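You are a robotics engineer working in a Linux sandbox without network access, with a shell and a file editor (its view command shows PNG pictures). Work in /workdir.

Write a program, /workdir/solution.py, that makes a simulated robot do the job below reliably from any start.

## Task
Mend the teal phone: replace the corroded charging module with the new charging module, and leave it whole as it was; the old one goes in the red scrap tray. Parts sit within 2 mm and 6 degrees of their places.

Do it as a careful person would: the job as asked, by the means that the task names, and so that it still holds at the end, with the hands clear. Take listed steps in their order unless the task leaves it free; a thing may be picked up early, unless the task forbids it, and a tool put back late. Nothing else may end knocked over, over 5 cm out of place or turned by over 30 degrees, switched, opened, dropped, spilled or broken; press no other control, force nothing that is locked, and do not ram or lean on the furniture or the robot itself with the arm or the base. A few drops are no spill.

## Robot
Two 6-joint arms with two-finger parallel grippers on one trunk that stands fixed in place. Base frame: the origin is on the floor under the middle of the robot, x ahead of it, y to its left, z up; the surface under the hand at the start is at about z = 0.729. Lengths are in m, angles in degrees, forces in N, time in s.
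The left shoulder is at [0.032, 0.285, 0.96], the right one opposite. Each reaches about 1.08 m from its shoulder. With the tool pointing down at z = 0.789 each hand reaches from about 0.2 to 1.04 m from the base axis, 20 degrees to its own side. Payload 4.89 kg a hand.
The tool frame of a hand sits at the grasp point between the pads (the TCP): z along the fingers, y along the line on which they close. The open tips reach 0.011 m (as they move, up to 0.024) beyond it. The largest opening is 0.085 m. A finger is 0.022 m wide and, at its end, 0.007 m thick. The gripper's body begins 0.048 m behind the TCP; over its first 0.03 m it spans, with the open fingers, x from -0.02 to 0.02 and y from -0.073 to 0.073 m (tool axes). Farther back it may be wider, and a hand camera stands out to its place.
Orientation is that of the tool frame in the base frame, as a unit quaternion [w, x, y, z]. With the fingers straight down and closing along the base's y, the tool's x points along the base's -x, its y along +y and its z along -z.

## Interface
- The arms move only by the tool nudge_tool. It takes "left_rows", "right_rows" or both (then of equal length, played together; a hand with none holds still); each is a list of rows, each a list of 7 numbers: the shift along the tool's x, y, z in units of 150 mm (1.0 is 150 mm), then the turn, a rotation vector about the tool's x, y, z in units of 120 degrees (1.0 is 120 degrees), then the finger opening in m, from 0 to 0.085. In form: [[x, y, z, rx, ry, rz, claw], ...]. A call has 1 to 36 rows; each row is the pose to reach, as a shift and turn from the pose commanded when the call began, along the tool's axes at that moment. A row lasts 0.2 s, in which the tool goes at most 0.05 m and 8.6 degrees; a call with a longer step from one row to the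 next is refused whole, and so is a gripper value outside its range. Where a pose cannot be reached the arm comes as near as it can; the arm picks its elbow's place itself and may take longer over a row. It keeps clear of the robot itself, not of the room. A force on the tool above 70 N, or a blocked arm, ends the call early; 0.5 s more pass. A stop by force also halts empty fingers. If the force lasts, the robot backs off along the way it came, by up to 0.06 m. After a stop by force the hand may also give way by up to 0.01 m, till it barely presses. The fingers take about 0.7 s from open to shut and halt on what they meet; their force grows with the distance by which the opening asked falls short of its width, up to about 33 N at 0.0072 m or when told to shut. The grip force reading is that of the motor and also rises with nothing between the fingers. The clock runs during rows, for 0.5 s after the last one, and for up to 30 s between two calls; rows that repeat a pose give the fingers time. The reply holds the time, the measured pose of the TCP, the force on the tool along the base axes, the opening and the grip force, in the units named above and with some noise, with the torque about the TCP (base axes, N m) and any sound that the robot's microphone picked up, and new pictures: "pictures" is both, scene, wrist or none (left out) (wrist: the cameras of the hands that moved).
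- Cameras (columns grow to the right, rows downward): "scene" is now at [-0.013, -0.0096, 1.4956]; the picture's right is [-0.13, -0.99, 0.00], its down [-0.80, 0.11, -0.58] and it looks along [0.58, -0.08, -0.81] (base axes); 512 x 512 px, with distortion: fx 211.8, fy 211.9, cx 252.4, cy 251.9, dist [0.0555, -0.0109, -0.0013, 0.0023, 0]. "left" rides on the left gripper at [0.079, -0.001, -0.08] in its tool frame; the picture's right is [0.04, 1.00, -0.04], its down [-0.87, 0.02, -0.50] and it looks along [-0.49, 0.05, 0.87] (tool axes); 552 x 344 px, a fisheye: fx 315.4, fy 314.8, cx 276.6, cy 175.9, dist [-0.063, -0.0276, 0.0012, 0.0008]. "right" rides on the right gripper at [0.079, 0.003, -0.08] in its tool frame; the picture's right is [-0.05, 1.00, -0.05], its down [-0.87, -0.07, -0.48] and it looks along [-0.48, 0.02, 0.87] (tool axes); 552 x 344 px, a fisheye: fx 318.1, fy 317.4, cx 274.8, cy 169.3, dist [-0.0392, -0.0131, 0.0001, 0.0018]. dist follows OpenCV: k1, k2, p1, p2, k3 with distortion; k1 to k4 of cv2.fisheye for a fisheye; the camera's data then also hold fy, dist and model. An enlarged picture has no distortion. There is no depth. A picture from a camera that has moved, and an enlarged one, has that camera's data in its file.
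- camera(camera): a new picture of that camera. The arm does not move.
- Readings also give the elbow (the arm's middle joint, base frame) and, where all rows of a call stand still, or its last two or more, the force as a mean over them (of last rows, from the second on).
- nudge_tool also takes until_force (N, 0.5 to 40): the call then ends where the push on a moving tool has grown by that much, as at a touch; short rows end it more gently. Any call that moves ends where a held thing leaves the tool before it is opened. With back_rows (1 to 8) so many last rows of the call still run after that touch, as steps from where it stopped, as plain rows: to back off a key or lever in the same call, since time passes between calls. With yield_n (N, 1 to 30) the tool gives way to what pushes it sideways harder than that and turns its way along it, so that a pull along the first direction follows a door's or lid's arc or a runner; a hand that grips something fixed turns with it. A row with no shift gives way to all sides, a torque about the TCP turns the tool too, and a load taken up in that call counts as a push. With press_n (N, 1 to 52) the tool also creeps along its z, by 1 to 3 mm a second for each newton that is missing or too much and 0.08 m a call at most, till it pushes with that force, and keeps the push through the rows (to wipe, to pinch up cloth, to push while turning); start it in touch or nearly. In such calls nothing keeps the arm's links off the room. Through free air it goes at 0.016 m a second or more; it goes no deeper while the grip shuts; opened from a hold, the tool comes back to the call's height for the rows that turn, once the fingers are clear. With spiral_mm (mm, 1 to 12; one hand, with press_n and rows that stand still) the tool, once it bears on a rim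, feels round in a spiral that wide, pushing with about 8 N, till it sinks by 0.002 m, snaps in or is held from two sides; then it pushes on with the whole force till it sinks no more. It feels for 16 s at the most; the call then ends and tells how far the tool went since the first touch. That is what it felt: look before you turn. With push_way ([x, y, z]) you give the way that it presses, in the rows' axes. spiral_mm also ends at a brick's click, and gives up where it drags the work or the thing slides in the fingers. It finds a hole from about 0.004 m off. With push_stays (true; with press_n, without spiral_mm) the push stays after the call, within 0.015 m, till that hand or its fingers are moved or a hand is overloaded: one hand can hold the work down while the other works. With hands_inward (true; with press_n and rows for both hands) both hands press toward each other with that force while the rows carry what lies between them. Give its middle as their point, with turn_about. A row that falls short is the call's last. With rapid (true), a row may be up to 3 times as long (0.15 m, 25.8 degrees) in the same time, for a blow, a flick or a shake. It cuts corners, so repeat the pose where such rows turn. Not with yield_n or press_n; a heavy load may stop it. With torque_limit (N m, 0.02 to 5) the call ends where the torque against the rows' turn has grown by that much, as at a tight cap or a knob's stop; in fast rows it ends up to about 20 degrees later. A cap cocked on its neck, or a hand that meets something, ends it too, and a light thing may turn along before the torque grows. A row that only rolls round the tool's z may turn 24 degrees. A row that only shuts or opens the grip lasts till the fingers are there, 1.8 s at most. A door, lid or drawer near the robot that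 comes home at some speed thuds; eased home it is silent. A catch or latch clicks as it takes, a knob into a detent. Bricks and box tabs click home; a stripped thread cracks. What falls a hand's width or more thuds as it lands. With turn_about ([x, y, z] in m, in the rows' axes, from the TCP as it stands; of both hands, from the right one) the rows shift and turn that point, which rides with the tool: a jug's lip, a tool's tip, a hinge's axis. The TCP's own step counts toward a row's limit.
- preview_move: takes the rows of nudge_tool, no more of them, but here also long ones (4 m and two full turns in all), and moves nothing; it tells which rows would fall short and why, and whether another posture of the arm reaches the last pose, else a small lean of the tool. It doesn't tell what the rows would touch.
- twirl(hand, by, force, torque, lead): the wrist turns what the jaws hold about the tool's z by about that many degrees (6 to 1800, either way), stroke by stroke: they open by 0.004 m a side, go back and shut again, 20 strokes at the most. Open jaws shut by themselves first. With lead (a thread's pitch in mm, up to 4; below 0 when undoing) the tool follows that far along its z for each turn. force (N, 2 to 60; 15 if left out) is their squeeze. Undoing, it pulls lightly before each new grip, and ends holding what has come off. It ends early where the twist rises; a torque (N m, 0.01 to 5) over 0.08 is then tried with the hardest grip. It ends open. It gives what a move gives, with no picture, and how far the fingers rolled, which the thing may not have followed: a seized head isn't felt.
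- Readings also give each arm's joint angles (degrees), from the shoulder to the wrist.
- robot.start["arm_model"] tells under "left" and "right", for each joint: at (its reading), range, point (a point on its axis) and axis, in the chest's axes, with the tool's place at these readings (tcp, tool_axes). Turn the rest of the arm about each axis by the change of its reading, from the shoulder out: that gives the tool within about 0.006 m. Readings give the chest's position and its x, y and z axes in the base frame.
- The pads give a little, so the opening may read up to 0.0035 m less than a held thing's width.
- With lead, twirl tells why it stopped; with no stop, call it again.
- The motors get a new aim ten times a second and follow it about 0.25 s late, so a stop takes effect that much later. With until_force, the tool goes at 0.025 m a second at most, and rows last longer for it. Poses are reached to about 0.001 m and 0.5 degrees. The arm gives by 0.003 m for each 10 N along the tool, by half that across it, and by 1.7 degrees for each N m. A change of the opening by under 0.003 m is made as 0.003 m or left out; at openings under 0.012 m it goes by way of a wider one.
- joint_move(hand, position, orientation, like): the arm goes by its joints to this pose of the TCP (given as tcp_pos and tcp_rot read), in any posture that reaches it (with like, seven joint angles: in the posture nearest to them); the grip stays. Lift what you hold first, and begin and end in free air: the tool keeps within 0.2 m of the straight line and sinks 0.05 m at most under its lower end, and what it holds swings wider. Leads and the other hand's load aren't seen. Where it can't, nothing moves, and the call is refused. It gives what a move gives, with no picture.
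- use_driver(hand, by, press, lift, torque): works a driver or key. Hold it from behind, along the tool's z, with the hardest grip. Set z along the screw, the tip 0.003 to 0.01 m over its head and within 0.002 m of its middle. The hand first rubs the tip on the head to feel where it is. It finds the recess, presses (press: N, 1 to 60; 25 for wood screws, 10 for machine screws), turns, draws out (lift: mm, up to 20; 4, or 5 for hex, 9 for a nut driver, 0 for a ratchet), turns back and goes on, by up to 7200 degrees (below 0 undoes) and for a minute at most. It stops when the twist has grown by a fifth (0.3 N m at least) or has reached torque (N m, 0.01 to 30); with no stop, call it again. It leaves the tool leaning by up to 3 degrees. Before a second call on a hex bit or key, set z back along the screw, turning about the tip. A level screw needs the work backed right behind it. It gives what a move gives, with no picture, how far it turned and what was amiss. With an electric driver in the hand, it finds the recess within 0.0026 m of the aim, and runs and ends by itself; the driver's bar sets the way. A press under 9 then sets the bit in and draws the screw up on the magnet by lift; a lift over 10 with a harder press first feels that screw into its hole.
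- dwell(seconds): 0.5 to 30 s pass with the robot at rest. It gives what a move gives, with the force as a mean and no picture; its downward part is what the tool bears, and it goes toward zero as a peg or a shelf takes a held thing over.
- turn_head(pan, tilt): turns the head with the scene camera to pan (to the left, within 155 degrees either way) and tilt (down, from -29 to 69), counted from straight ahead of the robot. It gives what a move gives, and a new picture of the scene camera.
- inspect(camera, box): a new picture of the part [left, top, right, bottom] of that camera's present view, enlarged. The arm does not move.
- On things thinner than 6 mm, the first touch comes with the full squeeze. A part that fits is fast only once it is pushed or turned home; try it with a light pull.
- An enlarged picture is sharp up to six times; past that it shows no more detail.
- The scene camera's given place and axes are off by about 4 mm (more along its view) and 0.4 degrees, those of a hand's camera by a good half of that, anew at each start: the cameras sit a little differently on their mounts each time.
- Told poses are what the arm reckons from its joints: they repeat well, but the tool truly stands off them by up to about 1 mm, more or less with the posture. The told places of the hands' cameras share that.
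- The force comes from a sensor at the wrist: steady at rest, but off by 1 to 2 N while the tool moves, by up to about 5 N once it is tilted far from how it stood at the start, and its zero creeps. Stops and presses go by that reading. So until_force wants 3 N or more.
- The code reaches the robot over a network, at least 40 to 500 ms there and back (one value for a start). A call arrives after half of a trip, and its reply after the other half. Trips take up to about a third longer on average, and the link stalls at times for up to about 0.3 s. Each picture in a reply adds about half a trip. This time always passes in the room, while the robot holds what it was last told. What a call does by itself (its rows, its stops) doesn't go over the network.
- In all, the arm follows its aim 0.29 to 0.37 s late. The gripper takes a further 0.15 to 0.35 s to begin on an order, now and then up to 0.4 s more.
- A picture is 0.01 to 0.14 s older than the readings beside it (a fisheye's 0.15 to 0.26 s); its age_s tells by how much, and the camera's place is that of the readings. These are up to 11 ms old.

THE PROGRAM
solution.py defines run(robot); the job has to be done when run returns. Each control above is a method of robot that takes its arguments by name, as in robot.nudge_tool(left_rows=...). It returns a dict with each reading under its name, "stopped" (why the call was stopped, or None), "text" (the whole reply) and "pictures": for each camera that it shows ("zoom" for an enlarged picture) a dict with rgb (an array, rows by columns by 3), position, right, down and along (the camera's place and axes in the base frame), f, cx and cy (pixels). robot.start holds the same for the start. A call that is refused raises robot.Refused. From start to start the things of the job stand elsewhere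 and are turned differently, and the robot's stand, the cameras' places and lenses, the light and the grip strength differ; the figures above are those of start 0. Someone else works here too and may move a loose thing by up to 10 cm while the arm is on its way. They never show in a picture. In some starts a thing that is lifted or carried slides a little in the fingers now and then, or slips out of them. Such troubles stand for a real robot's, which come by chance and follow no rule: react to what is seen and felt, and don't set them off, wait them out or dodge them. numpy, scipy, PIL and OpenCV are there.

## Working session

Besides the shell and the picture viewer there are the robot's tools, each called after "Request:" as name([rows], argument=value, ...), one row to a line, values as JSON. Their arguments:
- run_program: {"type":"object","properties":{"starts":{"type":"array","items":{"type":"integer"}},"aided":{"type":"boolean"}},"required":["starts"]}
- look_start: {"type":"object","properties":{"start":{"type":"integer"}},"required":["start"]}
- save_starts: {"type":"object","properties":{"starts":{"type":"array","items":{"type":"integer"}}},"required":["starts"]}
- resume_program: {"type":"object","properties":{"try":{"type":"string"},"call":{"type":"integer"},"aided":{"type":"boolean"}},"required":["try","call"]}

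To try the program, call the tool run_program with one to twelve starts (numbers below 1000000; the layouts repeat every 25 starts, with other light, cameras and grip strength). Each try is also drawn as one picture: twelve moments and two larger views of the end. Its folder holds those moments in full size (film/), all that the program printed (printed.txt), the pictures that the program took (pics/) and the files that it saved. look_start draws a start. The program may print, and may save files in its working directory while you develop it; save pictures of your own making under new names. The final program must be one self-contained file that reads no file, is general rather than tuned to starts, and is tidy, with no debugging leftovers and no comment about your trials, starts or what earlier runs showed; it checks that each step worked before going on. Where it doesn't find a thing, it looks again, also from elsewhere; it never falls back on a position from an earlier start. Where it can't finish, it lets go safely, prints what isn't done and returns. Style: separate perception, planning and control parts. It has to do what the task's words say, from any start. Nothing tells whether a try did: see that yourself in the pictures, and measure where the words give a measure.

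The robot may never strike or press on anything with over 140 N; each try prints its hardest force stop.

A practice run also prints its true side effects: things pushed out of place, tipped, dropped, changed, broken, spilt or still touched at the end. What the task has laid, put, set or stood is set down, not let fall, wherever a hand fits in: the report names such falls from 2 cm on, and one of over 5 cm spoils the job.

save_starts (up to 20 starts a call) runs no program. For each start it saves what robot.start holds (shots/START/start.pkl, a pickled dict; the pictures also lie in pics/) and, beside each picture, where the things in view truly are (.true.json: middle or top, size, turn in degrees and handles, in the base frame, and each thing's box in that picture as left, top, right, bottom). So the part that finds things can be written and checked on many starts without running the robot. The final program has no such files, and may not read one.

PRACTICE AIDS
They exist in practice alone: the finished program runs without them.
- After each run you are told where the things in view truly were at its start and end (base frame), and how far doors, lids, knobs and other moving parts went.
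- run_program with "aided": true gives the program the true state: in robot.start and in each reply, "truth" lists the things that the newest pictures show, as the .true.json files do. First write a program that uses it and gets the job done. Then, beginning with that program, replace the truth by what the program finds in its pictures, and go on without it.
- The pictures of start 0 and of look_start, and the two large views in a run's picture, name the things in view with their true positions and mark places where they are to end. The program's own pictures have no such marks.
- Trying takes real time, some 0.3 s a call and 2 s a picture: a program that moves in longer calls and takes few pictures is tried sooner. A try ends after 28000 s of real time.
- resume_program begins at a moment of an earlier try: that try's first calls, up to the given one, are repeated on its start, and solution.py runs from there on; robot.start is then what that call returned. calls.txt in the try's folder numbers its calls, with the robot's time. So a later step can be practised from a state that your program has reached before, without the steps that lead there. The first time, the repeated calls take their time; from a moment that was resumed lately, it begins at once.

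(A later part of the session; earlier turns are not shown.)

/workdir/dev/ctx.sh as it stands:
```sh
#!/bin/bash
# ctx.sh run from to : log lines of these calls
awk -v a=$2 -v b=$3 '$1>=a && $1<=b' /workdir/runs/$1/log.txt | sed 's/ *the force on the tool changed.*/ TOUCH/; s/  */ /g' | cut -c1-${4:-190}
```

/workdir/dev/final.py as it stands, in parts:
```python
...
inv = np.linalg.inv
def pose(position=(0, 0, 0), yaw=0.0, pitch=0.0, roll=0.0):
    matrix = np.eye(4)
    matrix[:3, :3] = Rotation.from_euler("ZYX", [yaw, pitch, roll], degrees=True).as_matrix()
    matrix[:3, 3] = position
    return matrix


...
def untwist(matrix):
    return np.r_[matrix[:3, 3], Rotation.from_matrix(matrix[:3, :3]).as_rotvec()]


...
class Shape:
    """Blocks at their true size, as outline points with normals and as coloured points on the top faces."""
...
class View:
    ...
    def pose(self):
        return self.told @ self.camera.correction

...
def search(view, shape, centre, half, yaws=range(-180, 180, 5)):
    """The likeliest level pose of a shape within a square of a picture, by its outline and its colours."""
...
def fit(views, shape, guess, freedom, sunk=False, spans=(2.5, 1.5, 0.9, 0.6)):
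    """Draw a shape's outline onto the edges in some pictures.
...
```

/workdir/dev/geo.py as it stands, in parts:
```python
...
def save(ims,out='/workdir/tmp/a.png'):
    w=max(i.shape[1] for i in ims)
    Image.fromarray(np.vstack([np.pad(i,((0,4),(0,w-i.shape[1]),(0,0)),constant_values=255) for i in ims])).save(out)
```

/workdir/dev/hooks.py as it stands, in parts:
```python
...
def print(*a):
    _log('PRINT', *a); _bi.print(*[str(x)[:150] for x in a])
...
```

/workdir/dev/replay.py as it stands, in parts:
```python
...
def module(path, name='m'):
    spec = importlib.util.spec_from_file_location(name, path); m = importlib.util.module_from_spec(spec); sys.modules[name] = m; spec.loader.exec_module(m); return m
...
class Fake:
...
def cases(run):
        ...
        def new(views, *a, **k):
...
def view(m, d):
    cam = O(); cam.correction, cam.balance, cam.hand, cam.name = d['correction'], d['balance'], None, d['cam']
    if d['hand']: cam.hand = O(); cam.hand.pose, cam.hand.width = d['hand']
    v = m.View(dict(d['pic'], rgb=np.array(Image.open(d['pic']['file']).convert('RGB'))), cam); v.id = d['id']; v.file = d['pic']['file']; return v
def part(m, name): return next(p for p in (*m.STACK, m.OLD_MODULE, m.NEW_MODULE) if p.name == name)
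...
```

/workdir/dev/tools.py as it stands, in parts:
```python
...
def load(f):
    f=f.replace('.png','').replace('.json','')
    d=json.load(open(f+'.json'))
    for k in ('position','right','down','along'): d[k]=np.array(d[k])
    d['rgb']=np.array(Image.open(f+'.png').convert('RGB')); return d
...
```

View /tmp/o.png

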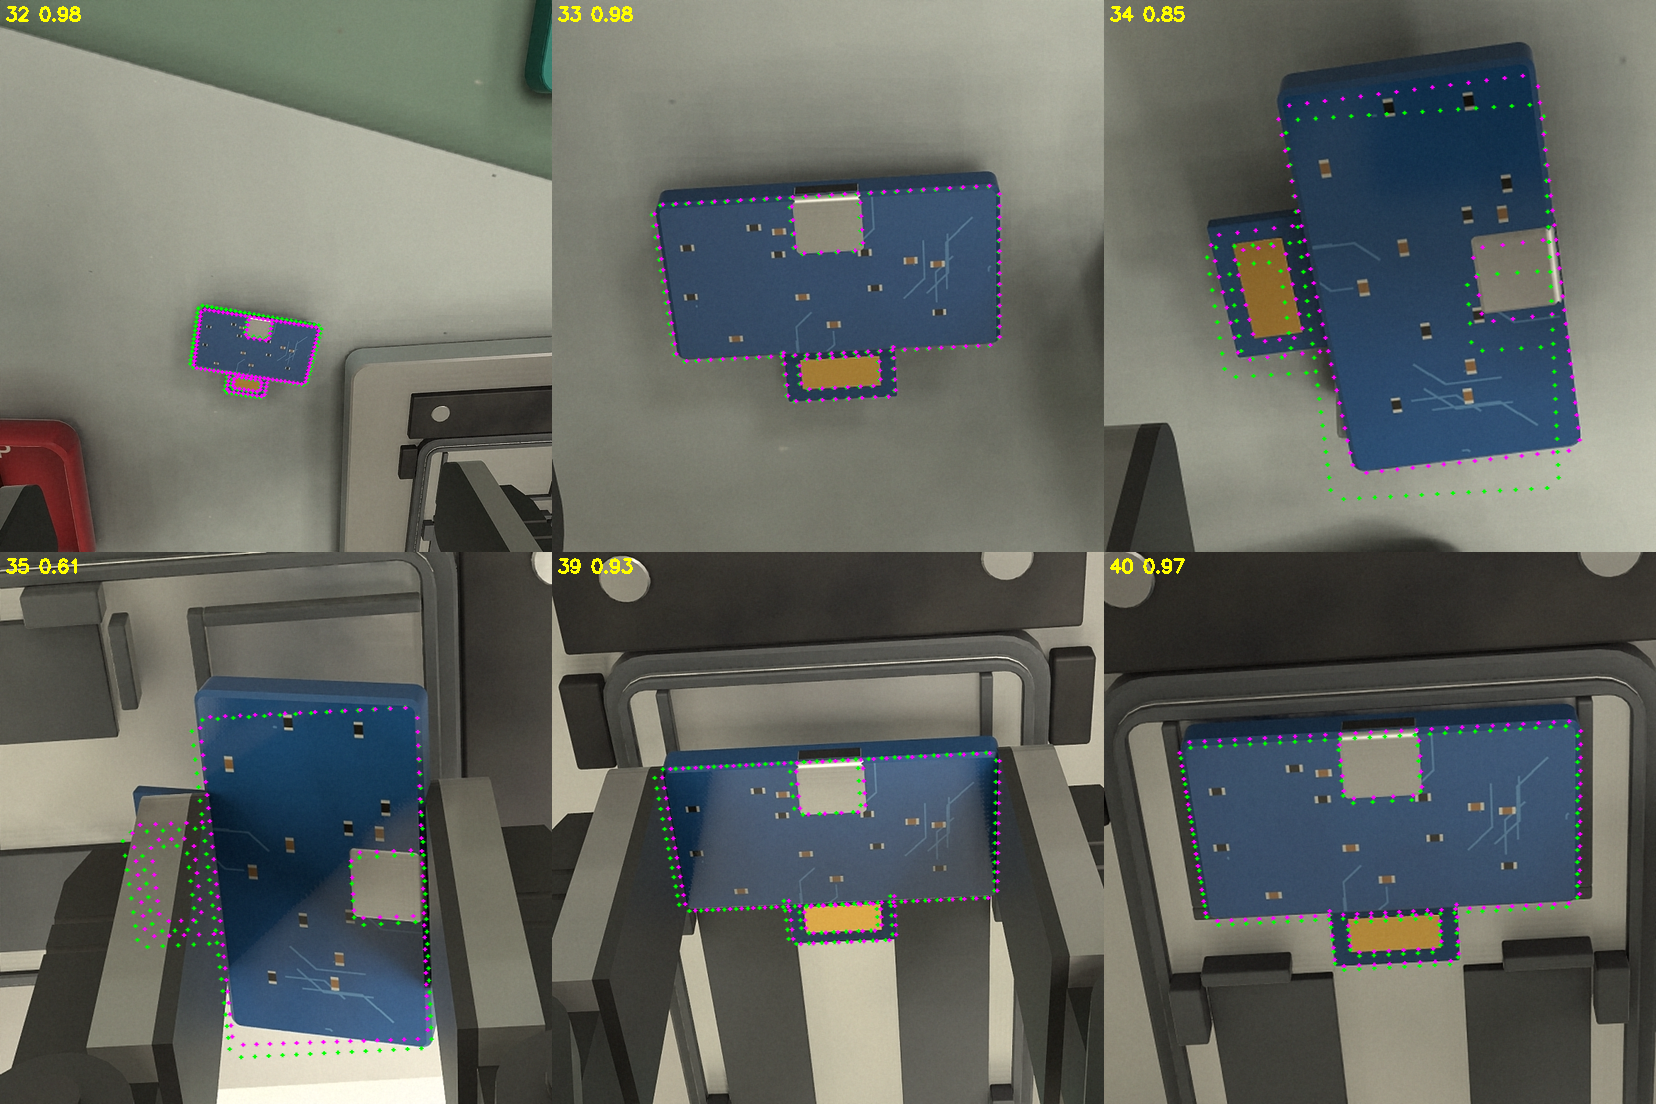

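```bash
cd /workdir && python3 - <<'E'
import sys; sys.path.insert(0,'dev')
from replay import *
st,calls=pickle.load(open('runs/018_start8/calls.pkl','rb'))
for i in (137,138,139,140,141):
    n,k,r=calls[i-1]; print(i,n,[ (t['name'],t['centre'],t['yaw'],t['tilt']) for t in r.get('truth',[]) if 'charging' in t['name']], r.get('right_ft_torque'), r.get('right_tcp_pos'), r.get('stopped'))
n,k,r=calls[145]; print([ (t['name'],t['centre'],t['yaw'],t['tilt']) for t in r.get('truth',[]) if 'charging' in t['name']])
z=sorted(glob.glob('runs/018_start5/pics/*_zoom.png'))
a=Image.open(z[30]); b=Image.open(z[25]); c=Image.open(z[26])
M=Image.new('RGB',(552*3,552)); [M.paste(x,(552*i,0)) for i,x in enumerate((a,b,c))]; M.save('/tmp/o.png')
E
for s in 0 2 3 4 6 9; do grep -A4 -m1 "grasp new module" runs/018_start$s/log.txt | sed 's/  */ /g' | cut -c1-140 | tail -3;  grep "slide new module" runs/018_start$s/log.txt; done
```

```text
137 inspect [('charging module', [0.599, -0.167, 0.741], -89.0, 0)] None None None
138 nudge_tool [('charging module', [0.599, -0.167, 0.741], -89.0, 0)] [-0.05, 0.04, 0.0] [0.5949, -0.1668, 0.7701] None
139 nudge_tool [('charging module', [0.599, -0.167, 0.741], -89.0, 0)] [0.1, 0.03, 0.01] [0.5949, -0.1669, 0.7642] stopped in row 6 (right hand): the force on the tool changed by as much as was asked; the commanded pose now lies on the row's line, as far along as the tool got
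140 nudge_tool [('charging module', [0.599, -0.166, 0.742], -89.0, 3)] [0.09, 0.0, 0.0] [0.5949, -0.1669, 0.7648] None
141 nudge_tool [('charging module', [0.599, -0.17, 0.743], -85.0, 20)] [0.03, -0.1, 0.01] [0.5949, -0.1666, 0.7639] None
[('charging module', [0.599, -0.169, 0.741], -85.0, 0)]
 98 188.9 mv F tip (-10.3 -115.1 -10.9 | 24.3 -0.3 -0.0) err [-0.32 -0.64 0.16] w 47.1/46.9 g 0 f [0.1 0.1 0.3] 
 99 190.6 mv tip (-10.3 -115.1 -11.7 | 24.3 -0.3 -0.0) err [-0.32 -0.64 0.16] w 41.6/36.9 g 19 f [ 0.1 -0.1 0.6] 
100 191.9 mv tip (-10.4 -115.3 -4.2 | 24.3 -0.3 -0.0) err [-0.12 -0.44 0.66] w 41.6/36.9 g 19 f [ 0.4 -0.1 -0.3] 
102 194.5   slide new module (1.6 1.0 -1.7 | -0.3 -0.7 0.3)
 99 199.1 mv F tip (-88.5 -123.3 -11.4 | -7.8 0.2 -0.1) err [-0.75 -0.63 0.74] w 46.9/46.9 g 0 f [-0.6 0.8 -0.5] 
100 200.9 mv tip (-88.5 -123.2 -12.1 | -7.8 0.2 0.0) err [-0.75 -0.63 0.64] w 41.6/36.9 g 21 f [-0.2 0.7 -0.4] 
101 202.3 mv tip (-88.9 -124.2 -3.8 | -7.8 0.2 0.0) err [-0.65 0.37 0.34] w 41.6/36.9 g 20 f [-0.5 0.8 -0.1] 
103 205.0   slide new module (1.4 1.0 -1.8 | 0.2 -0.7 -0.0)
178 379.7 mv F tip (-71.0 -104.8 -10.0 | -33.7 -0.1 0.0) err [-0.52 -0.31 -0.11] w 44.3/44.3 g 0 f [-0.3 -0.2 -0.6] 
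179 381.6 mv tip (-71.0 -104.8 -10.6 | -33.7 -0.1 0.0) err [-0.52 -0.31 -0.21] w 39.1/34.3 g 18 f [-0.6 -0.4 -0.7] 
180 383.0 mv tip (-71.1 -104.9 -3.2 | -33.7 -0.1 0.0) err [-0.42 -0.21 0.39] w 39.1/34.3 g 18 f [-0.7 -0.4 -1.4] 
182 385.4   slide new module (0.8 0.6 -1.2 | 0.1 -0.5 -0.2)
113 219.5 mv F tip (-92.7 -122.4 -11.4 | -19.8 0.2 0.1) err [0.12 0.36 0.14] w 45.1/45.5 g 0 f [0.3 0.4 0.1] 
114 221.3 mv tip (-92.7 -122.4 -12.1 | -19.8 0.2 0.1) err [0.12 0.36 0.14] w 40.3/35.5 g 19 f [0. 0.3 0.1] 
115 222.6 mv tip (-92.4 -122.2 -4.2 | -19.8 0.2 0.1) err [-0.08 0.16 0.24] w 40.3/35.5 g 19 f [ 0. 0.5 -0.4] 
117 225.2   slide new module (0.7 -0.6 -1.2 | -0.3 -0.7 0.0)
 98 226.0 mv F tip (-58.0 -107.4 -11.9 | -27.2 0.0 0.2) err [ 0.17 -0.18 -0.01] w 48.3/47.7 g 0 f [-0.4 0.8 1. ] 
 99 228.3 mv tip (-58.0 -107.4 -12.5 | -27.2 0.0 0.2) err [ 0.17 -0.18 -0.21] w 42.9/37.7 g 18 f [-0.3 0.6 1.1] 
100 229.9 mv tip (-57.8 -107.6 -4.9 | -27.2 0.0 0.2) err [-0.13 -0.08 0.19] w 42.9/37.7 g 19 f [-0.4 0.6 -0.1] 
102 232.6   slide new module (0.6 -0.1 -1.0 | 0.2 -0.7 0.2)
103 189.1 mv F tip (-20.0 -117.6 -10.3 | 16.9 0.0 -0.0) err [-0.47 -0.27 -0.29] w 46.0/45.7 g 0 f [-0.4 0. 0.5] 
104 190.9 mv tip (-20.1 -117.8 -12.0 | 16.9 0.0 -0.0) err [-0.37 -0.07 0.61] w 40.5/35.7 g 27 f [-0.2 -0.3 0.3] 
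105 192.2 mv tip (-20.2 -117.5 -3.6 | 16.9 0.0 -0.0) err [-0.27 -0.37 0.21] w 40.5/35.7 g 27 f [-0.2 0. -0.3] 
107 194.6   slide new module (1.3 -0.3 -1.6 | 0.2 -1.0 -0.0)
```

View /tmp/o.png

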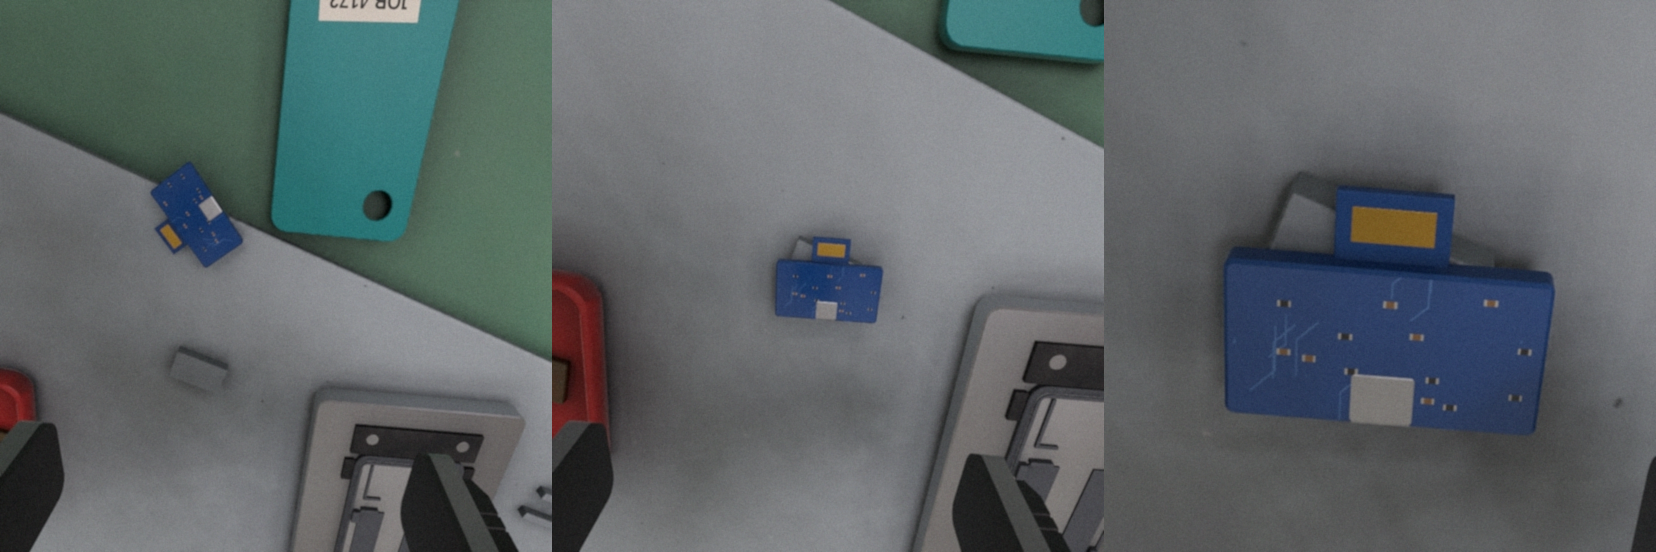

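```bash
cd /workdir && cat > dev/slides.py <<'E'
import sys,re,collections,numpy as np
d=collections.defaultdict(list)
for run in sys.argv[1:]:
    last=None
    for l in open(run+'/log.txt'):
        m=re.search(r'slide (.*?) (\((.*)\)|None)',l)
        if m:
            last=[run[5:]+':'+l.split()[0],[float(x) for x in m[3].replace('|','').split()] if m[3] else [99]*6,np.nan]; d[m[1]].append(last)
        m=re.search(r' rest (.*)',l)
        if m and last and np.isnan(last[2]): last[2]=float(m[1])
np.set_printoptions(precision=1,suppress=True,linewidth=200)
for k,v in d.items():
    a=np.array([x[1]+[x[2]] for x in v]); med=np.nanmedian(a,0)
    print(k,len(a),'median',med,'mad',np.nanmedian(abs(a-med),0)*1.48)
    for x,r in zip(v,a):
        if (abs(r-med)>1.4).any(): print('    ',x[0],r)
E
python3 dev/slides.py runs/016_start* runs/018_start*; grep -h "touch_off" runs/018_start*/log.txt | cut -c1-28; grep -h real runs/018_start*/log.txt
```

```text
back cover 23 median [-0.1 -0.3 -0.2  0.   0.2  0.  -0.2] mad [0.1 0.1 0.1 0.1 0.1 0.  0.4]
     016_start1:231 [-0.4 -0.4 -4.  -0.  -0.1  0.1 -0.4]
     018_start0:215 [ 0.1  1.7 -0.1 -0.1  0.2 -0.  -0.3]
     018_start5:29 [-0.1 -0.5 -0.2 -0.  -0.   0.1  6.5]
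     018_start6:203 [-0.1 -0.3 -5.1 -0.1  0.3  0.1 -0.1]
battery 23 median [ 0.   0.1 -0.2  0.  -0.1  0.1  0. ] mad [0.1 0.4 0.3 0.1 0.1 0.1 0.6]
     018_start0:173 [-0.6  1.2 -0.2 -0.2 -0.1 -0.2  4.6]
     018_start2:180 [-0.1  0.3 -0.2 -0.4 -0.2 -0.1  2.1]
     018_start3:255 [-0.1  0.2  0.2  0.1 -0.2  0.2  1.7]
     018_start4:192 [ 0.4  0.2 -0.4 -0.1 -0.2  0.   1.9]
speaker box 21 median [ 0.2  0.  -0.4  0.1 -0.7  0.1 -0.5] mad [0.3 0.3 0.3 0.1 0.3 0.1 0.6]
link strip 22 median [-0.1  0.1  0.5  0.   0.6 -0.1 -0.2] mad [0.2 0.4 0.3 0.1 0.4 0.2 0.4]
     016_start1:68 [ 0.1  0.  -1.5  0.1 -1.8 -0.2 -0.3]
     016_start5:68 [-0.1 -0.1 -0.4  0.1 -1.4 -0.6  0.1]
corroded module 10 median [ 0.   0.9 -1.1  0.1 -0.1  0.3 -0.6] mad [0.1 0.4 0.6 0.1 0.3 0.4 0.2]
     016_start7:98 [ 0.4 -0.8 -0.6 -0.1 -1.   0.2 -0.6]
new module 13 median [ 0.9  0.2 -1.2 -0.1 -0.7  0.1 -1. ] mad [0.4 0.7 0.3 0.3 0.3 0.1 0.3]
     018_start5:123 [-1.   0.6 -1.  -0.3  0.6  0.1 -0.7]
     018_start8:153 [ 0.   4.9 -4.2 -0.4  0.8  8.4 -2.3]
 17  32.7   touch_off 1.42 {
 18  35.7   touch_off 2.35 {
 18  38.1   touch_off -3.94 
 18  35.4   touch_off -1.93 
 18  35.3   touch_off -0.45 
 17  38.8   touch_off 1.68 {
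 18  37.5   touch_off -2.62 
 18  33.0   touch_off -0.85 
238 424.4 real 420 s cpu 5 s pics 42
226 424.3 real 421 s cpu 5 s pics 40
301 610.5 real 560 s cpu 7 s pics 59
240 437.7 real 435 s cpu 5 s pics 43
312 570.6 real 546 s cpu 8 s pics 59
225 482.4 real 464 s cpu 5 s pics 40
334 669.2 real 618 s cpu 8 s pics 62
225 385.6 real 384 s cpu 5 s pics 42
```

Request:
save_starts(starts=[25,26,27,28,29,30,31,32,33,34,50,51,52,53,54,55,56,57,58,59])

```text
shots/25: start.pkl, pics/000_scene.true.json, pics/000_right.true.json, pics/000_left.true.json
shots/26: start.pkl, pics/000_scene.true.json, pics/000_right.true.json, pics/000_left.true.json
shots/27: start.pkl, pics/000_scene.true.json, pics/000_right.true.json, pics/000_left.true.json
shots/28: start.pkl, pics/000_scene.true.json, pics/000_right.true.json, pics/000_left.true.json
shots/29: start.pkl, pics/000_scene.true.json, pics/000_right.true.json, pics/000_left.true.json
shots/30: start.pkl, pics/000_scene.true.json, pics/000_right.true.json, pics/000_left.true.json
shots/31: start.pkl, pics/000_scene.true.json, pics/000_right.true.json, pics/000_left.true.json
shots/32: start.pkl, pics/000_scene.true.json, pics/000_right.true.json, pics/000_left.true.json
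shots/33: start.pkl, pics/000_scene.true.json, pics/000_right.true.json, pics/000_left.true.json
shots/34: start.pkl, pics/000_scene.true.json, pics/000_right.true.json, pics/000_left.true.json
shots/50: start.pkl, pics/000_scene.true.json, pics/000_right.true.json, pics/000_left.true.json
shots/51: start.pkl, pics/000_scene.true.json, pics/000_right.true.json, pics/000_left.true.json
shots/52: start.pkl, pics/000_scene.true.json, pics/000_right.true.json, pics/000_left.true.json
shots/53: start.pkl, pics/000_scene.true.json, pics/000_right.true.json, pics/000_left.true.json
shots/54: start.pkl, pics/000_scene.true.json, pics/000_right.true.json, pics/000_left.true.json
shots/55: start.pkl, pics/000_scene.true.json, pics/000_right.true.json, pics/000_left.true.json
shots/56: start.pkl, pics/000_scene.true.json, pics/000_right.true.json, pics/000_left.true.json
shots/57: start.pkl, pics/000_scene.true.json, pics/000_right.true.json, pics/000_left.true.json
shots/58: start.pkl, pics/000_scene.true.json, pics/000_right.true.json, pics/000_left.true.json
shots/59: start.pkl, pics/000_scene.true.json, pics/000_right.true.json, pics/000_left.true.json
```

```bash
cd /workdir && python3 - <<'E'
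import json,os
for l in range(10):
    row=[]
    for s in (l,l+25,l+50):
        T={t['name']:t for t in json.load(open(f'shots/{s}/pics/000_scene.true.json'))['things']}
        m=T.get('charging module'); p=T.get('teal back cover'); tr=T.get('red scrap tray')
        row.append('%2d %s'%(s,(m['centre'][:2],m['yaw'],m['tilt'],p and p['size'][1],p and p['yaw'],tr and tr['yaw'],len(T)) if m else None))
    print(*row,sep=' | ')
E
```

```text
 0 ([0.57, -0.068], -83.0, 0, 0.138, -108.0, 148.0, 8) | 25 ([0.57, -0.068], -83.0, 0, 0.138, -108.0, 148.0, 8) | 50 ([0.57, -0.068], -83.0, 0, 0.138, -108.0, 148.0, 8)
 1 ([0.6, -0.148], -95.0, 0, 0.135, -90.0, 170.0, 7) | 26 ([0.6, -0.148], -95.0, 0, 0.135, -90.0, 170.0, 7) | 51 ([0.6, -0.148], -95.0, 0, 0.135, -90.0, 170.0, 7)
 2 ([0.6, -0.086], -86.0, 0, 0.138, -78.0, 151.0, 8) | 27 ([0.6, -0.086], -86.0, 0, 0.138, -78.0, 151.0, 8) | 52 ([0.6, -0.086], -86.0, 0, 0.138, -78.0, 151.0, 8)
 3 ([0.639, -0.098], -115.0, 0, 0.13, -81.0, -52.0, 7) | 28 ([0.639, -0.098], -115.0, 0, 0.13, -81.0, -52.0, 7) | 53 ([0.639, -0.098], -115.0, 0, 0.13, -81.0, -52.0, 7)
 4 ([0.564, -0.101], -92.0, 0, 0.134, -72.0, -91.0, 8) | 29 ([0.564, -0.101], -92.0, 0, 0.134, -72.0, -91.0, 8) | 54 ([0.564, -0.101], -92.0, 0, 0.134, -72.0, -91.0, 8)
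 5 ([0.664, -0.222], 105.0, 0, 0.131, -75.0, -171.0, 7) | 30 ([0.664, -0.222], 105.0, 0, 0.131, -75.0, -171.0, 7) | 55 ([0.664, -0.222], 105.0, 0, 0.131, -75.0, -171.0, 7)
 6 ([0.607, -0.09], -102.0, 0, 0.141, -75.0, 32.0, 8) | 31 ([0.607, -0.09], -102.0, 0, 0.141, -75.0, 32.0, 8) | 56 ([0.607, -0.09], -102.0, 0, 0.141, -75.0, 32.0, 7)
 7 ([0.589, -0.144], -93.0, 0, 0.136, -102.0, 4.0, 7) | 32 ([0.589, -0.144], -93.0, 0, 0.136, -102.0, 4.0, 8) | 57 ([0.589, -0.144], -93.0, 0, 0.136, -102.0, 4.0, 8)
 8 ([0.599, -0.167], -89.0, 0, 0.135, -76.0, 99.0, 8) | 33 ([0.599, -0.167], -89.0, 0, 0.135, -76.0, 99.0, 8) | 58 ([0.599, -0.167], -89.0, 0, 0.135, -76.0, 99.0, 7)
 9 ([0.621, -0.042], -75.0, 0, 0.134, -92.0, -103.0, 7) | 34 ([0.621, -0.042], -75.0, 0, 0.134, -92.0, -103.0, 8) | 59 ([0.621, -0.042], -75.0, 0, 0.134, -92.0, -103.0, 8)
```

```bash
cd /workdir && cat > dev/inhand.py <<'E'
import sys; sys.path.insert(0,'dev')
from replay import *
import collections
m=module('/workdir/dev/final.py')
runs=sorted(glob.glob('runs/018_start*'))
C=[c for r in runs for c in cases(r) if c['kind']=='fit' and c['callers'][0]=='in_fingers']
seen=set(); C=[c for c in C if (c['run'],c['call']) not in seen and not seen.add((c['run'],c['call']))]
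orig=m.finger_boxes
for near in (0.6,-1.0):
    def fb(o):
        b=orig(o).copy(); b[1,0,1]=o/2+near*1e-3; b[2,1,1]=-(o/2+near*1e-3); return b
    m.finger_boxes=fb
    d=collections.defaultdict(list); ys=collections.defaultdict(list)
    for c in C:
        v=view(m,c['views'][0]); sh=m.Shape(part(m,c['part']).blocks,c['scale']); g=c['args'][0]; H=c['views'][0]['hand'][0]
        r=m.fit([v],sh,g,c['args'][1]); ch=m.untwist(m.inv(g)@r.pose); gr=m.inv(H)@r.pose
        d[c['part']].append(np.r_[ch[:3]*1e3,np.degrees(ch[3:]),r.score])
        ys[c['run']].append((gr@m.pose((0.031*(c['part']=='link strip'),0,0)))[1,3]*1e3)
    print('near',near)
    for k,a in d.items():
        a=np.array(a); med=np.median(a,0); print('  %-16s'%k,len(a),med,np.median(abs(a-med),0)*1.48,'min score %.2f'%a[:,6].min())
    for k,a in ys.items(): print('  ',k,np.round(a,1))
E
python3 dev/inhand.py
```

```text
near 0.6
  back cover       17 [-0.1  -0.26 -0.13 -0.01  0.17 -0.03  0.97] [0.21 0.22 0.15 0.07 0.24 0.05 0.01] min score 0.85
  battery          18 [ 0.01  0.16 -0.2   0.06 -0.13 -0.02  0.92] [0.24 0.39 0.24 0.18 0.09 0.13 0.02] min score 0.86
  speaker box      16 [ 0.2   0.07 -0.32  0.08 -0.75  0.14  0.97] [0.27 0.24 0.53 0.19 0.41 0.17 0.01] min score 0.96
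  link strip       17 [-0.08  0.17  0.63 -0.05  0.69  0.03  0.91] [0.29 0.36 0.3  0.15 0.38 0.28 0.05] min score 0.81
  corroded module  8 [-0.06  0.8  -1.01  0.29  0.03  0.1   0.8 ] [0.1  0.3  0.27 0.27 0.19 0.14 0.04] min score 0.69
  new module       11 [ 0.93  0.54 -1.22  0.06 -0.67 -0.14  0.93] [0.53 0.73 0.3  0.15 0.11 0.27 0.03] min score 0.57
   018_start0 [ 0.2  0.5 -0.   0.1  0.3  0.4  0.2  0.5  0.3  0.2  0.3]
   018_start2 [0.1 0.2 0.6 0.3 0.1 0.5 0.4 0.2 0.4 0.6]
   018_start3 [-0.1  0.2  0.1  0.2  0.1  0.1 -0.1 -0.1  0.   0. ]
   018_start4 [-0.2 -0.6 -0.5 -0.4 -0.5 -0.3 -0.7 -0.3 -0.5 -0.8]
   018_start5 [-0.1  0.2 -0.2 -0.2 -0.   0.2  0.  -0.1  0.2 -0.1 -0.3  0.1  0.1]
   018_start6 [-0.4 -0.2 -0.1 -0.5 -0.1 -0.4 -0.2 -0.5 -0.1 -0.1]
   018_start8 [ 0.2  0.   0.2  0.4  0.1  0.4  0.3  0.3 -0.5  0.2 -0.1  0.5  0.3]
   018_start9 [-0.5 -0.2 -0.2 -0.1  0.3 -0.3 -0.3 -0.2 -0.3 -0.3]
near -1.0
  back cover       17 [-0.1  -0.26 -0.1  -0.02  0.1  -0.03  0.97] [0.22 0.22 0.14 0.07 0.17 0.04 0.01] min score 0.86
  battery          18 [-0.07  0.16  0.03  0.02 -0.01 -0.02  0.93] [0.27 0.38 0.27 0.16 0.1  0.12 0.02] min score 0.86
  speaker box      16 [-0.25  0.11  0.24  0.06 -0.25  0.12  0.98] [0.34 0.25 0.32 0.12 0.31 0.2  0.01] min score 0.97
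  link strip       17 [-0.09  0.15  0.61 -0.03  0.72  0.04  0.95] [0.29 0.38 0.3  0.18 0.41 0.2  0.03] min score 0.85
  corroded module  8 [-0.04  0.35 -0.21 -0.24 -0.05  0.01  0.89] [0.31 0.21 0.34 0.2  0.12 0.09 0.01] min score 0.87
  new module       11 [-0.15  0.53  0.33  0.04  0.56 -0.17  0.96] [0.27 0.67 0.24 0.18 0.28 0.28 0.  ] min score 0.42
   018_start0 [0.2 0.5 0.1 0.1 0.3 0.5 0.2 0.8 0.3 0.2 0.3]
   018_start2 [0.1 0.2 0.6 0.4 0.1 0.4 0.4 0.3 0.4 0.6]
   018_start3 [-0.1  0.2  0.   0.2  0.1  0.1 -0.1 -0.1  0.   0. ]
   018_start4 [-0.2 -0.6 -0.5 -0.4 -0.5 -0.4 -0.7 -0.4 -0.5 -0.8]
   018_start5 [-0.1  0.2 -0.2 -0.1 -0.1  0.2  0.1 -0.1  0.1  0.  -0.3  0.1  0.1]
   018_start6 [-0.4 -0.2 -0.1 -0.4  0.  -0.3 -0.1 -0.3 -0.1 -0.1]
   018_start8 [ 0.2  0.1  0.2  0.4  0.3 -0.   0.4  0.4 -0.5  0.2 -0.   0.5  0.3]
   018_start9 [-0.5 -0.2 -0.2 -0.2  0.1 -0.3 -0.3 -0.1 -0.2 -0.3]
```

```bash
cd /workdir && for x in "2 180" "3 255" "4 192"; do set -- $x; dev/ctx.sh 018_start$1 $(($2-1)) $(($2+9)) 135 | grep -v "slide\|-lower\|press_home"; echo; done; for s in 0 2 3 4 5 6 8 9; do grep -B1 "press_home" runs/018_start$s/log.txt | grep fit | sed 's/.*fit \(.\{5\}\).* seat (\([^|]*\)| \([^ ]*\).*/\1 \2\3;/' | tr '\n' ' '; echo; done
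```

```text
179 342.5 mv tip (0.3 -0.2 16.7 | -0.1 0.1 0.0) err [-0.58 0.01 0.43] w 46.0/41.1 g 20 f [-0.4 0.7 -0.4] 
180 342.5 fit battery [34] score 0.89 seat (0.5 0.2 12.3 | -0.4 -0.2 -0.1) chg (-0.1 0.3 -0.2 | -0.4 -0.2 -0.1) vs truth [-0. 0.94 0.28
181 343.7 mv tip (0.3 -0.1 16.6 | 0.4 0.1 0.0) err [-0.38 -0.4 0.53] w 46.0/41.1 g 21 f [-0.3 0.6 -0.1] 
182 345.4 mv F tip (0.3 -0.2 9.9 | 0.4 0.0 0.0) err [-0.38 -0.3 -0.29] w 46.0/41.1 g 21 f [-0.4 0.6 -0.4] 
183 346.9 mv F tip (-0.1 -0.3 7.7 | 0.4 0.1 0.0) err [ 0.02 -0.1 0. ] w 46.0/41.1 g 21 f [-0.9 0.2 -0.5] ): TOUCH
183 346.9 rest 2.1
184 348.6 mv tip (-0.0 -0.3 8.8 | 0.4 0.1 0.0) err [-0.08 -0.1 -0.1 ] w 51.9/52.1 g 0 f [-0.5 0.7 0.2] 
185 349.9 mv tip (0.2 -0.4 24.3 | 0.4 0.1 0.0) err [-0.28 -0.1 -0.19] w 51.9/52.1 g 0 f [0.1 0.4 0.1] 
186 352.4 mv tip (-0.9 -0.5 35.8 | 0.4 0.1 0.0) err [-0.18 0.53 -0.11] w 62.0/62.1 g 0 f [ 0. 0.6 -0.2] 
187 352.4 fit battery [35] score 0.92 seat (-0.2 0.1 1.8 | -0.3 0.1 0.0) chg (-0.3 -0.0 -1.5 | -0.4 0.3 0.1) vs truth [0.3 0.64 0.78] y
188 355.7 mv tip (-0.5 -0.2 16.2 | 0.2 0.1 0.0) err [-0.46 0.13 -0. ] w 0.0/0.0 g 34 f [-0.6 0.5 -0.1] 
189 358.0 mv F tip (-0.6 -0.2 11.4 | 0.2 0.1 0.0) err [-0.36 0.13 0. ] w 0.0/0.0 g 32 f [-0.3 0.6 0.9] ): TOUCH
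189 358.0 proud 1.2

254 522.8 mv tip (-0.5 0.9 16.2 | 0.3 -0.1 0.2) err [ 0.25 -0.69 -0.16] w 43.1/38.3 g 19 f [-0.4 -1. -2.5] 
255 522.8 fit battery [53] score 0.91 seat (-0.2 0.9 12.5 | 0.2 -0.2 0.2) chg (-0.1 0.2 0.2 | 0.1 -0.2 0.2) vs truth [-0.43 0.03 -0.6 ]
256 524.3 mv tip (0.5 0.7 16.1 | 0.3 -0.1 0.2) err [-0.56 -0.72 -0.06] w 43.1/38.3 g 18 f [-0.6 -0.4 -1.9] 
257 525.9 mv F tip (0.6 0.6 9.1 | 0.3 -0.1 0.2) err [-0.66 -0.72 -0.23] w 43.1/38.3 g 18 f [ 0.5 -0.7 -1.6] 
258 527.5 mv F tip (0.1 0.4 6.6 | 0.3 -0.0 0.1) err [-0.26 -0.42 0. ] w 43.1/38.3 g 19 f [-1. -2.3 -1.1] ): TOUCH
258 527.5 rest 1.7
259 529.2 mv tip (0.1 0.4 7.7 | 0.3 -0.0 0.1) err [-0.26 -0.42 -0.1 ] w 49.3/49.3 g 0 f [ 0.4 -0.7 -0.8] 
260 530.4 mv tip (-0.2 0.1 22.5 | 0.3 -0.0 0.2) err [-0.06 -0.12 -0.08] w 49.3/49.3 g 0 f [ 0.3 -0.7 -1.7] 
261 532.5 mv tip (-0.4 0.2 34.9 | 0.3 -0.0 0.1) err [-0.2 0.16 -0.02] w 59.2/59.3 g 0 f [-0.4 -0.8 -1.9] 
262 532.5 fit battery [54] score 0.88 seat (0.2 0.4 1.5 | -0.3 0.0 0.1) chg (-0.2 -0.0 -1.4 | -0.5 0.1 0.0) vs truth [-0.94 0.56 -0.62]
263 536.2 mv tip (-0.9 0.5 15.9 | 0.3 -0.0 0.1) err [ 0.14 -0.45 -0.35] w 0.0/0.0 g 26 f [-0.3 -0.1 -0.3] 
264 538.7 mv F tip (-0.5 0.4 10.8 | 0.3 -0.0 0.1) err [-0.26 -0.35 0. ] w 0.0/0.0 g 26 f [ 0.5 -0.6 -0.4] ): TOUCH
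264 538.7 proud 1.3

191 356.5 mv tip (-1.1 0.8 16.2 | 0.2 -0.0 0.1) err [ 0.24 0.01 -0.2 ] w 44.4/39.5 g 19 f [-0.2 0.6 0.2] 
192 356.5 fit battery [37] score 0.92 seat (0.1 0.3 12.3 | 0.0 -0.1 0.1) chg (0.4 0.2 -0.4 | -0.1 -0.2 0.0) vs truth [ 1.11 -0.99 -0.1 
193 357.6 mv tip (-1.2 0.9 16.2 | 0.2 -0.0 0.1) err [ 0.08 -0.4 -0.2 ] w 44.4/39.5 g 19 f [0.1 0.7 0. ] 
194 359.0 mv F tip (-1.1 1.0 9.2 | 0.2 -0.0 0.1) err [ 0.08 -0.5 -0.1 ] w 44.4/39.5 g 18 f [0.1 0.7 0.1] 
195 360.6 mv F tip (-1.4 0.5 7.0 | 0.2 0.0 0.0) err [ 0.18 -0. 0. ] w 44.4/39.5 g 19 f [ 0.4 -0.2 -0.2] ): TOUCH
195 360.6 rest 1.9
196 362.4 mv tip (-1.4 0.6 8.3 | 0.2 -0.0 0.1) err [ 0.18 -0.1 -0.2 ] w 50.8/50.5 g 0 f [0.1 0.6 0.1] 
197 363.6 mv tip (-1.2 0.7 22.9 | 0.2 -0.1 0.1) err [ 0.08 -0.2 0.35] w 50.8/50.5 g 0 f [ 0. 0.5 -0.3] 
198 365.4 mv tip (-1.7 0.8 34.9 | 0.2 -0.1 0.1) err [ 0.88 -0.42 0.43] w 60.9/60.5 g 0 f [ 0.1 0.6 -0.3] 
199 365.4 fit battery [38] score 0.89 seat (-0.5 -0.4 1.6 | 0.1 0.2 0.0) chg (-0.4 -0.5 -1.5 | 0.0 0.3 0.1) vs truth [-0.29 -0.9 0.24] 
200 368.7 mv tip (-0.9 0.6 16.0 | 0.2 -0.1 0.1) err [ 0.26 -0.52 -0.12] w 0.0/0.0 g 30 f [0.2 0.8 0.2] 
201 370.8 mv F tip (-0.7 0.6 11.3 | 0.2 -0.1 0.1) err [ 0.06 -0.52 0. ] w 0.0/0.0 g 29 f [0.4 0.6 1.1] ): TOUCH
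201 370.8 proud 1.4

new m -0.5 0.5 1.3 -0.2; link  0.1 0.7 1.4 -0.2; speak -0.3 0.2 0.7 -0.1; batte -0.0 0.6 1.4 0.0; back  0.2 0.6 1.1 -0.3; 
new m -0.6 0.1 1.3 -0.2; link  -0.2 0.1 2.0 0.4; speak 0.2 0.4 0.9 -0.3; batte -0.2 0.1 1.8 -0.3; back  0.2 -0.3 1.3 -0.0; 
new m -0.4 0.1 1.2 0.0; link  0.4 0.2 1.5 0.8; speak 0.5 0.2 0.9 0.3; batte 0.2 0.4 1.5 -0.3; back  0.6 0.2 1.1 0.1; 
new m -0.5 -0.6 0.6 -0.1; link  -0.4 -0.4 1.1 1.2; speak 0.0 -0.5 0.8 -0.5; batte -0.5 -0.4 1.6 0.1; back  -0.2 -0.4 1.3 0.2; 
new m -0.4 -0.2 1.4 0.0; link  -0.1 -0.2 1.2 0.2; speak 0.3 0.3 0.9 -0.2; batte -0.1 0.1 1.5 0.2; back  -0.1 0.2 1.1 -0.1; 
new m 0.1 0.3 0.1 -0.1; link  0.4 0.2 1.0 -0.3; speak 0.1 0.0 0.8 -0.2; batte 0.1 -0.3 1.2 -0.0; back  -0.1 0.0 0.8 0.0; 
new m -0.9 0.3 1.3 -0.2; link  -1.0 0.3 1.7 -0.3; speak -0.5 0.2 0.9 -0.3; batte -0.8 0.1 1.4 -0.3; back  -0.5 0.4 1.3 -0.2; 
new m 0.2 0.1 0.3 -0.3; link  -0.1 -0.2 1.3 1.0; speak 0.8 -0.1 -0.1 -0.6; batte -0.3 0.4 1.3 0.1; back  -0.1 -0.1 1.3 0.5; 
```

```bash
cd /workdir && for s in 0 2 3 4 5 6 8 9; do grep -m1 -A5 "grasp corroded" runs/018_start$s/log.txt | tail -4 | sed 's/.*tip ([^ ]* [^ ]* \([^ ]*\) .*err \[.* \([^ ]*\) *\] w \([^ ]*\) g \([0-9]*\) f \[\(.*\)\]\(.\{0,12\}\).*/z \1 e \2 w \3 f \5 \6;/; s/  */ /g' | tr '\n' ' '; echo; done
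```

```text
z 3.6 e -0.21 w 26.8/27.0 f -0.1 -0.5 0.5 ; z 3.5 e -0.31 w 23.2/18.0 f -0.1 -0.3 0.5 ; z 18.9 e 0.19 w 22.8/18.0 f 0.1 -0.5 -0.4 heard: pop ;  78 154.3 -carry 
z 3.1 e -0.38 w 26.8/27.0 f 0.2 0.3 1.3 ; z 3.2 e -0.68 w 22.9/18.0 f -0.9 0.4 3.5 ; z 18.4 e 0.12 w 22.9/18.0 f 0. 0.6 -0.3 heard: pop ;  79 162.9 -carry 
z 3.0 e -0.46 w 26.0/25.6 f -0.1 -1. 0.5 ; z 3.0 e -0.66 w 21.7/16.6 f -0.5 -0.8 3. ; z 18.2 e 0.14 w 21.7/16.6 f 0.2 -0.6 -0.8 heard: pop ;  80 171.0 -carry 
z 3.3 e w 26.2/26.3 f 0.5 0.7 1.1 ; z 3.5 e w 22.4/17.3 f -0.6 0.2 3. ; z 19.1 e w 22.4/17.3 f 0.4 0.2 -0.4 heard: pop ;  93 183.7 -carry 
z 3.4 e w 25.9/25.9 f 0.3 0.1 1. ): the forc; z 3.5 e -0.2 w 22.1/20.9 f -1. -0.4 1.6 ; z 3.5 e -0.2 w 22.1/16.9 f 0.1 0. 0.4 ; z 18.8 e 0.5 w 22.1/16.9 f 0.4 0.1 -0.3 heard: pop ; 
z 3.9 e -0.48 w 27.3/27.5 f -0.5 0.5 0. ; z 3.8 e -0.58 w 23.7/18.5 f -0.6 1. 0.3 ; z 19.5 e -0.28 w 23.7/18.5 f -0.5 0.4 -0.3 heard: pop ;  78 181.9 -carry 
z 3.1 e -0.05 w 26.3/26.5 f -0.1 0.2 0.8 ; z 3.4 e -0.55 w 22.3/17.5 f 2.9 0.3 1.8 ; z 19.2 e -0.35 w 22.3/17.5 f -0.4 -0.2 -0.1 heard: pop ;  79 169.9 -carry 
z 3.5 e -0.22 w 26.5/26.4 f -0.1 0.5 0.5 ; z 3.5 e -0.52 w 22.3/17.4 f 0.2 0.3 0.7 ; z 19.4 e -0.42 w 22.3/17.4 f -0.1 0.1 -0.3 heard: pop ;  79 149.8 -carry 
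```

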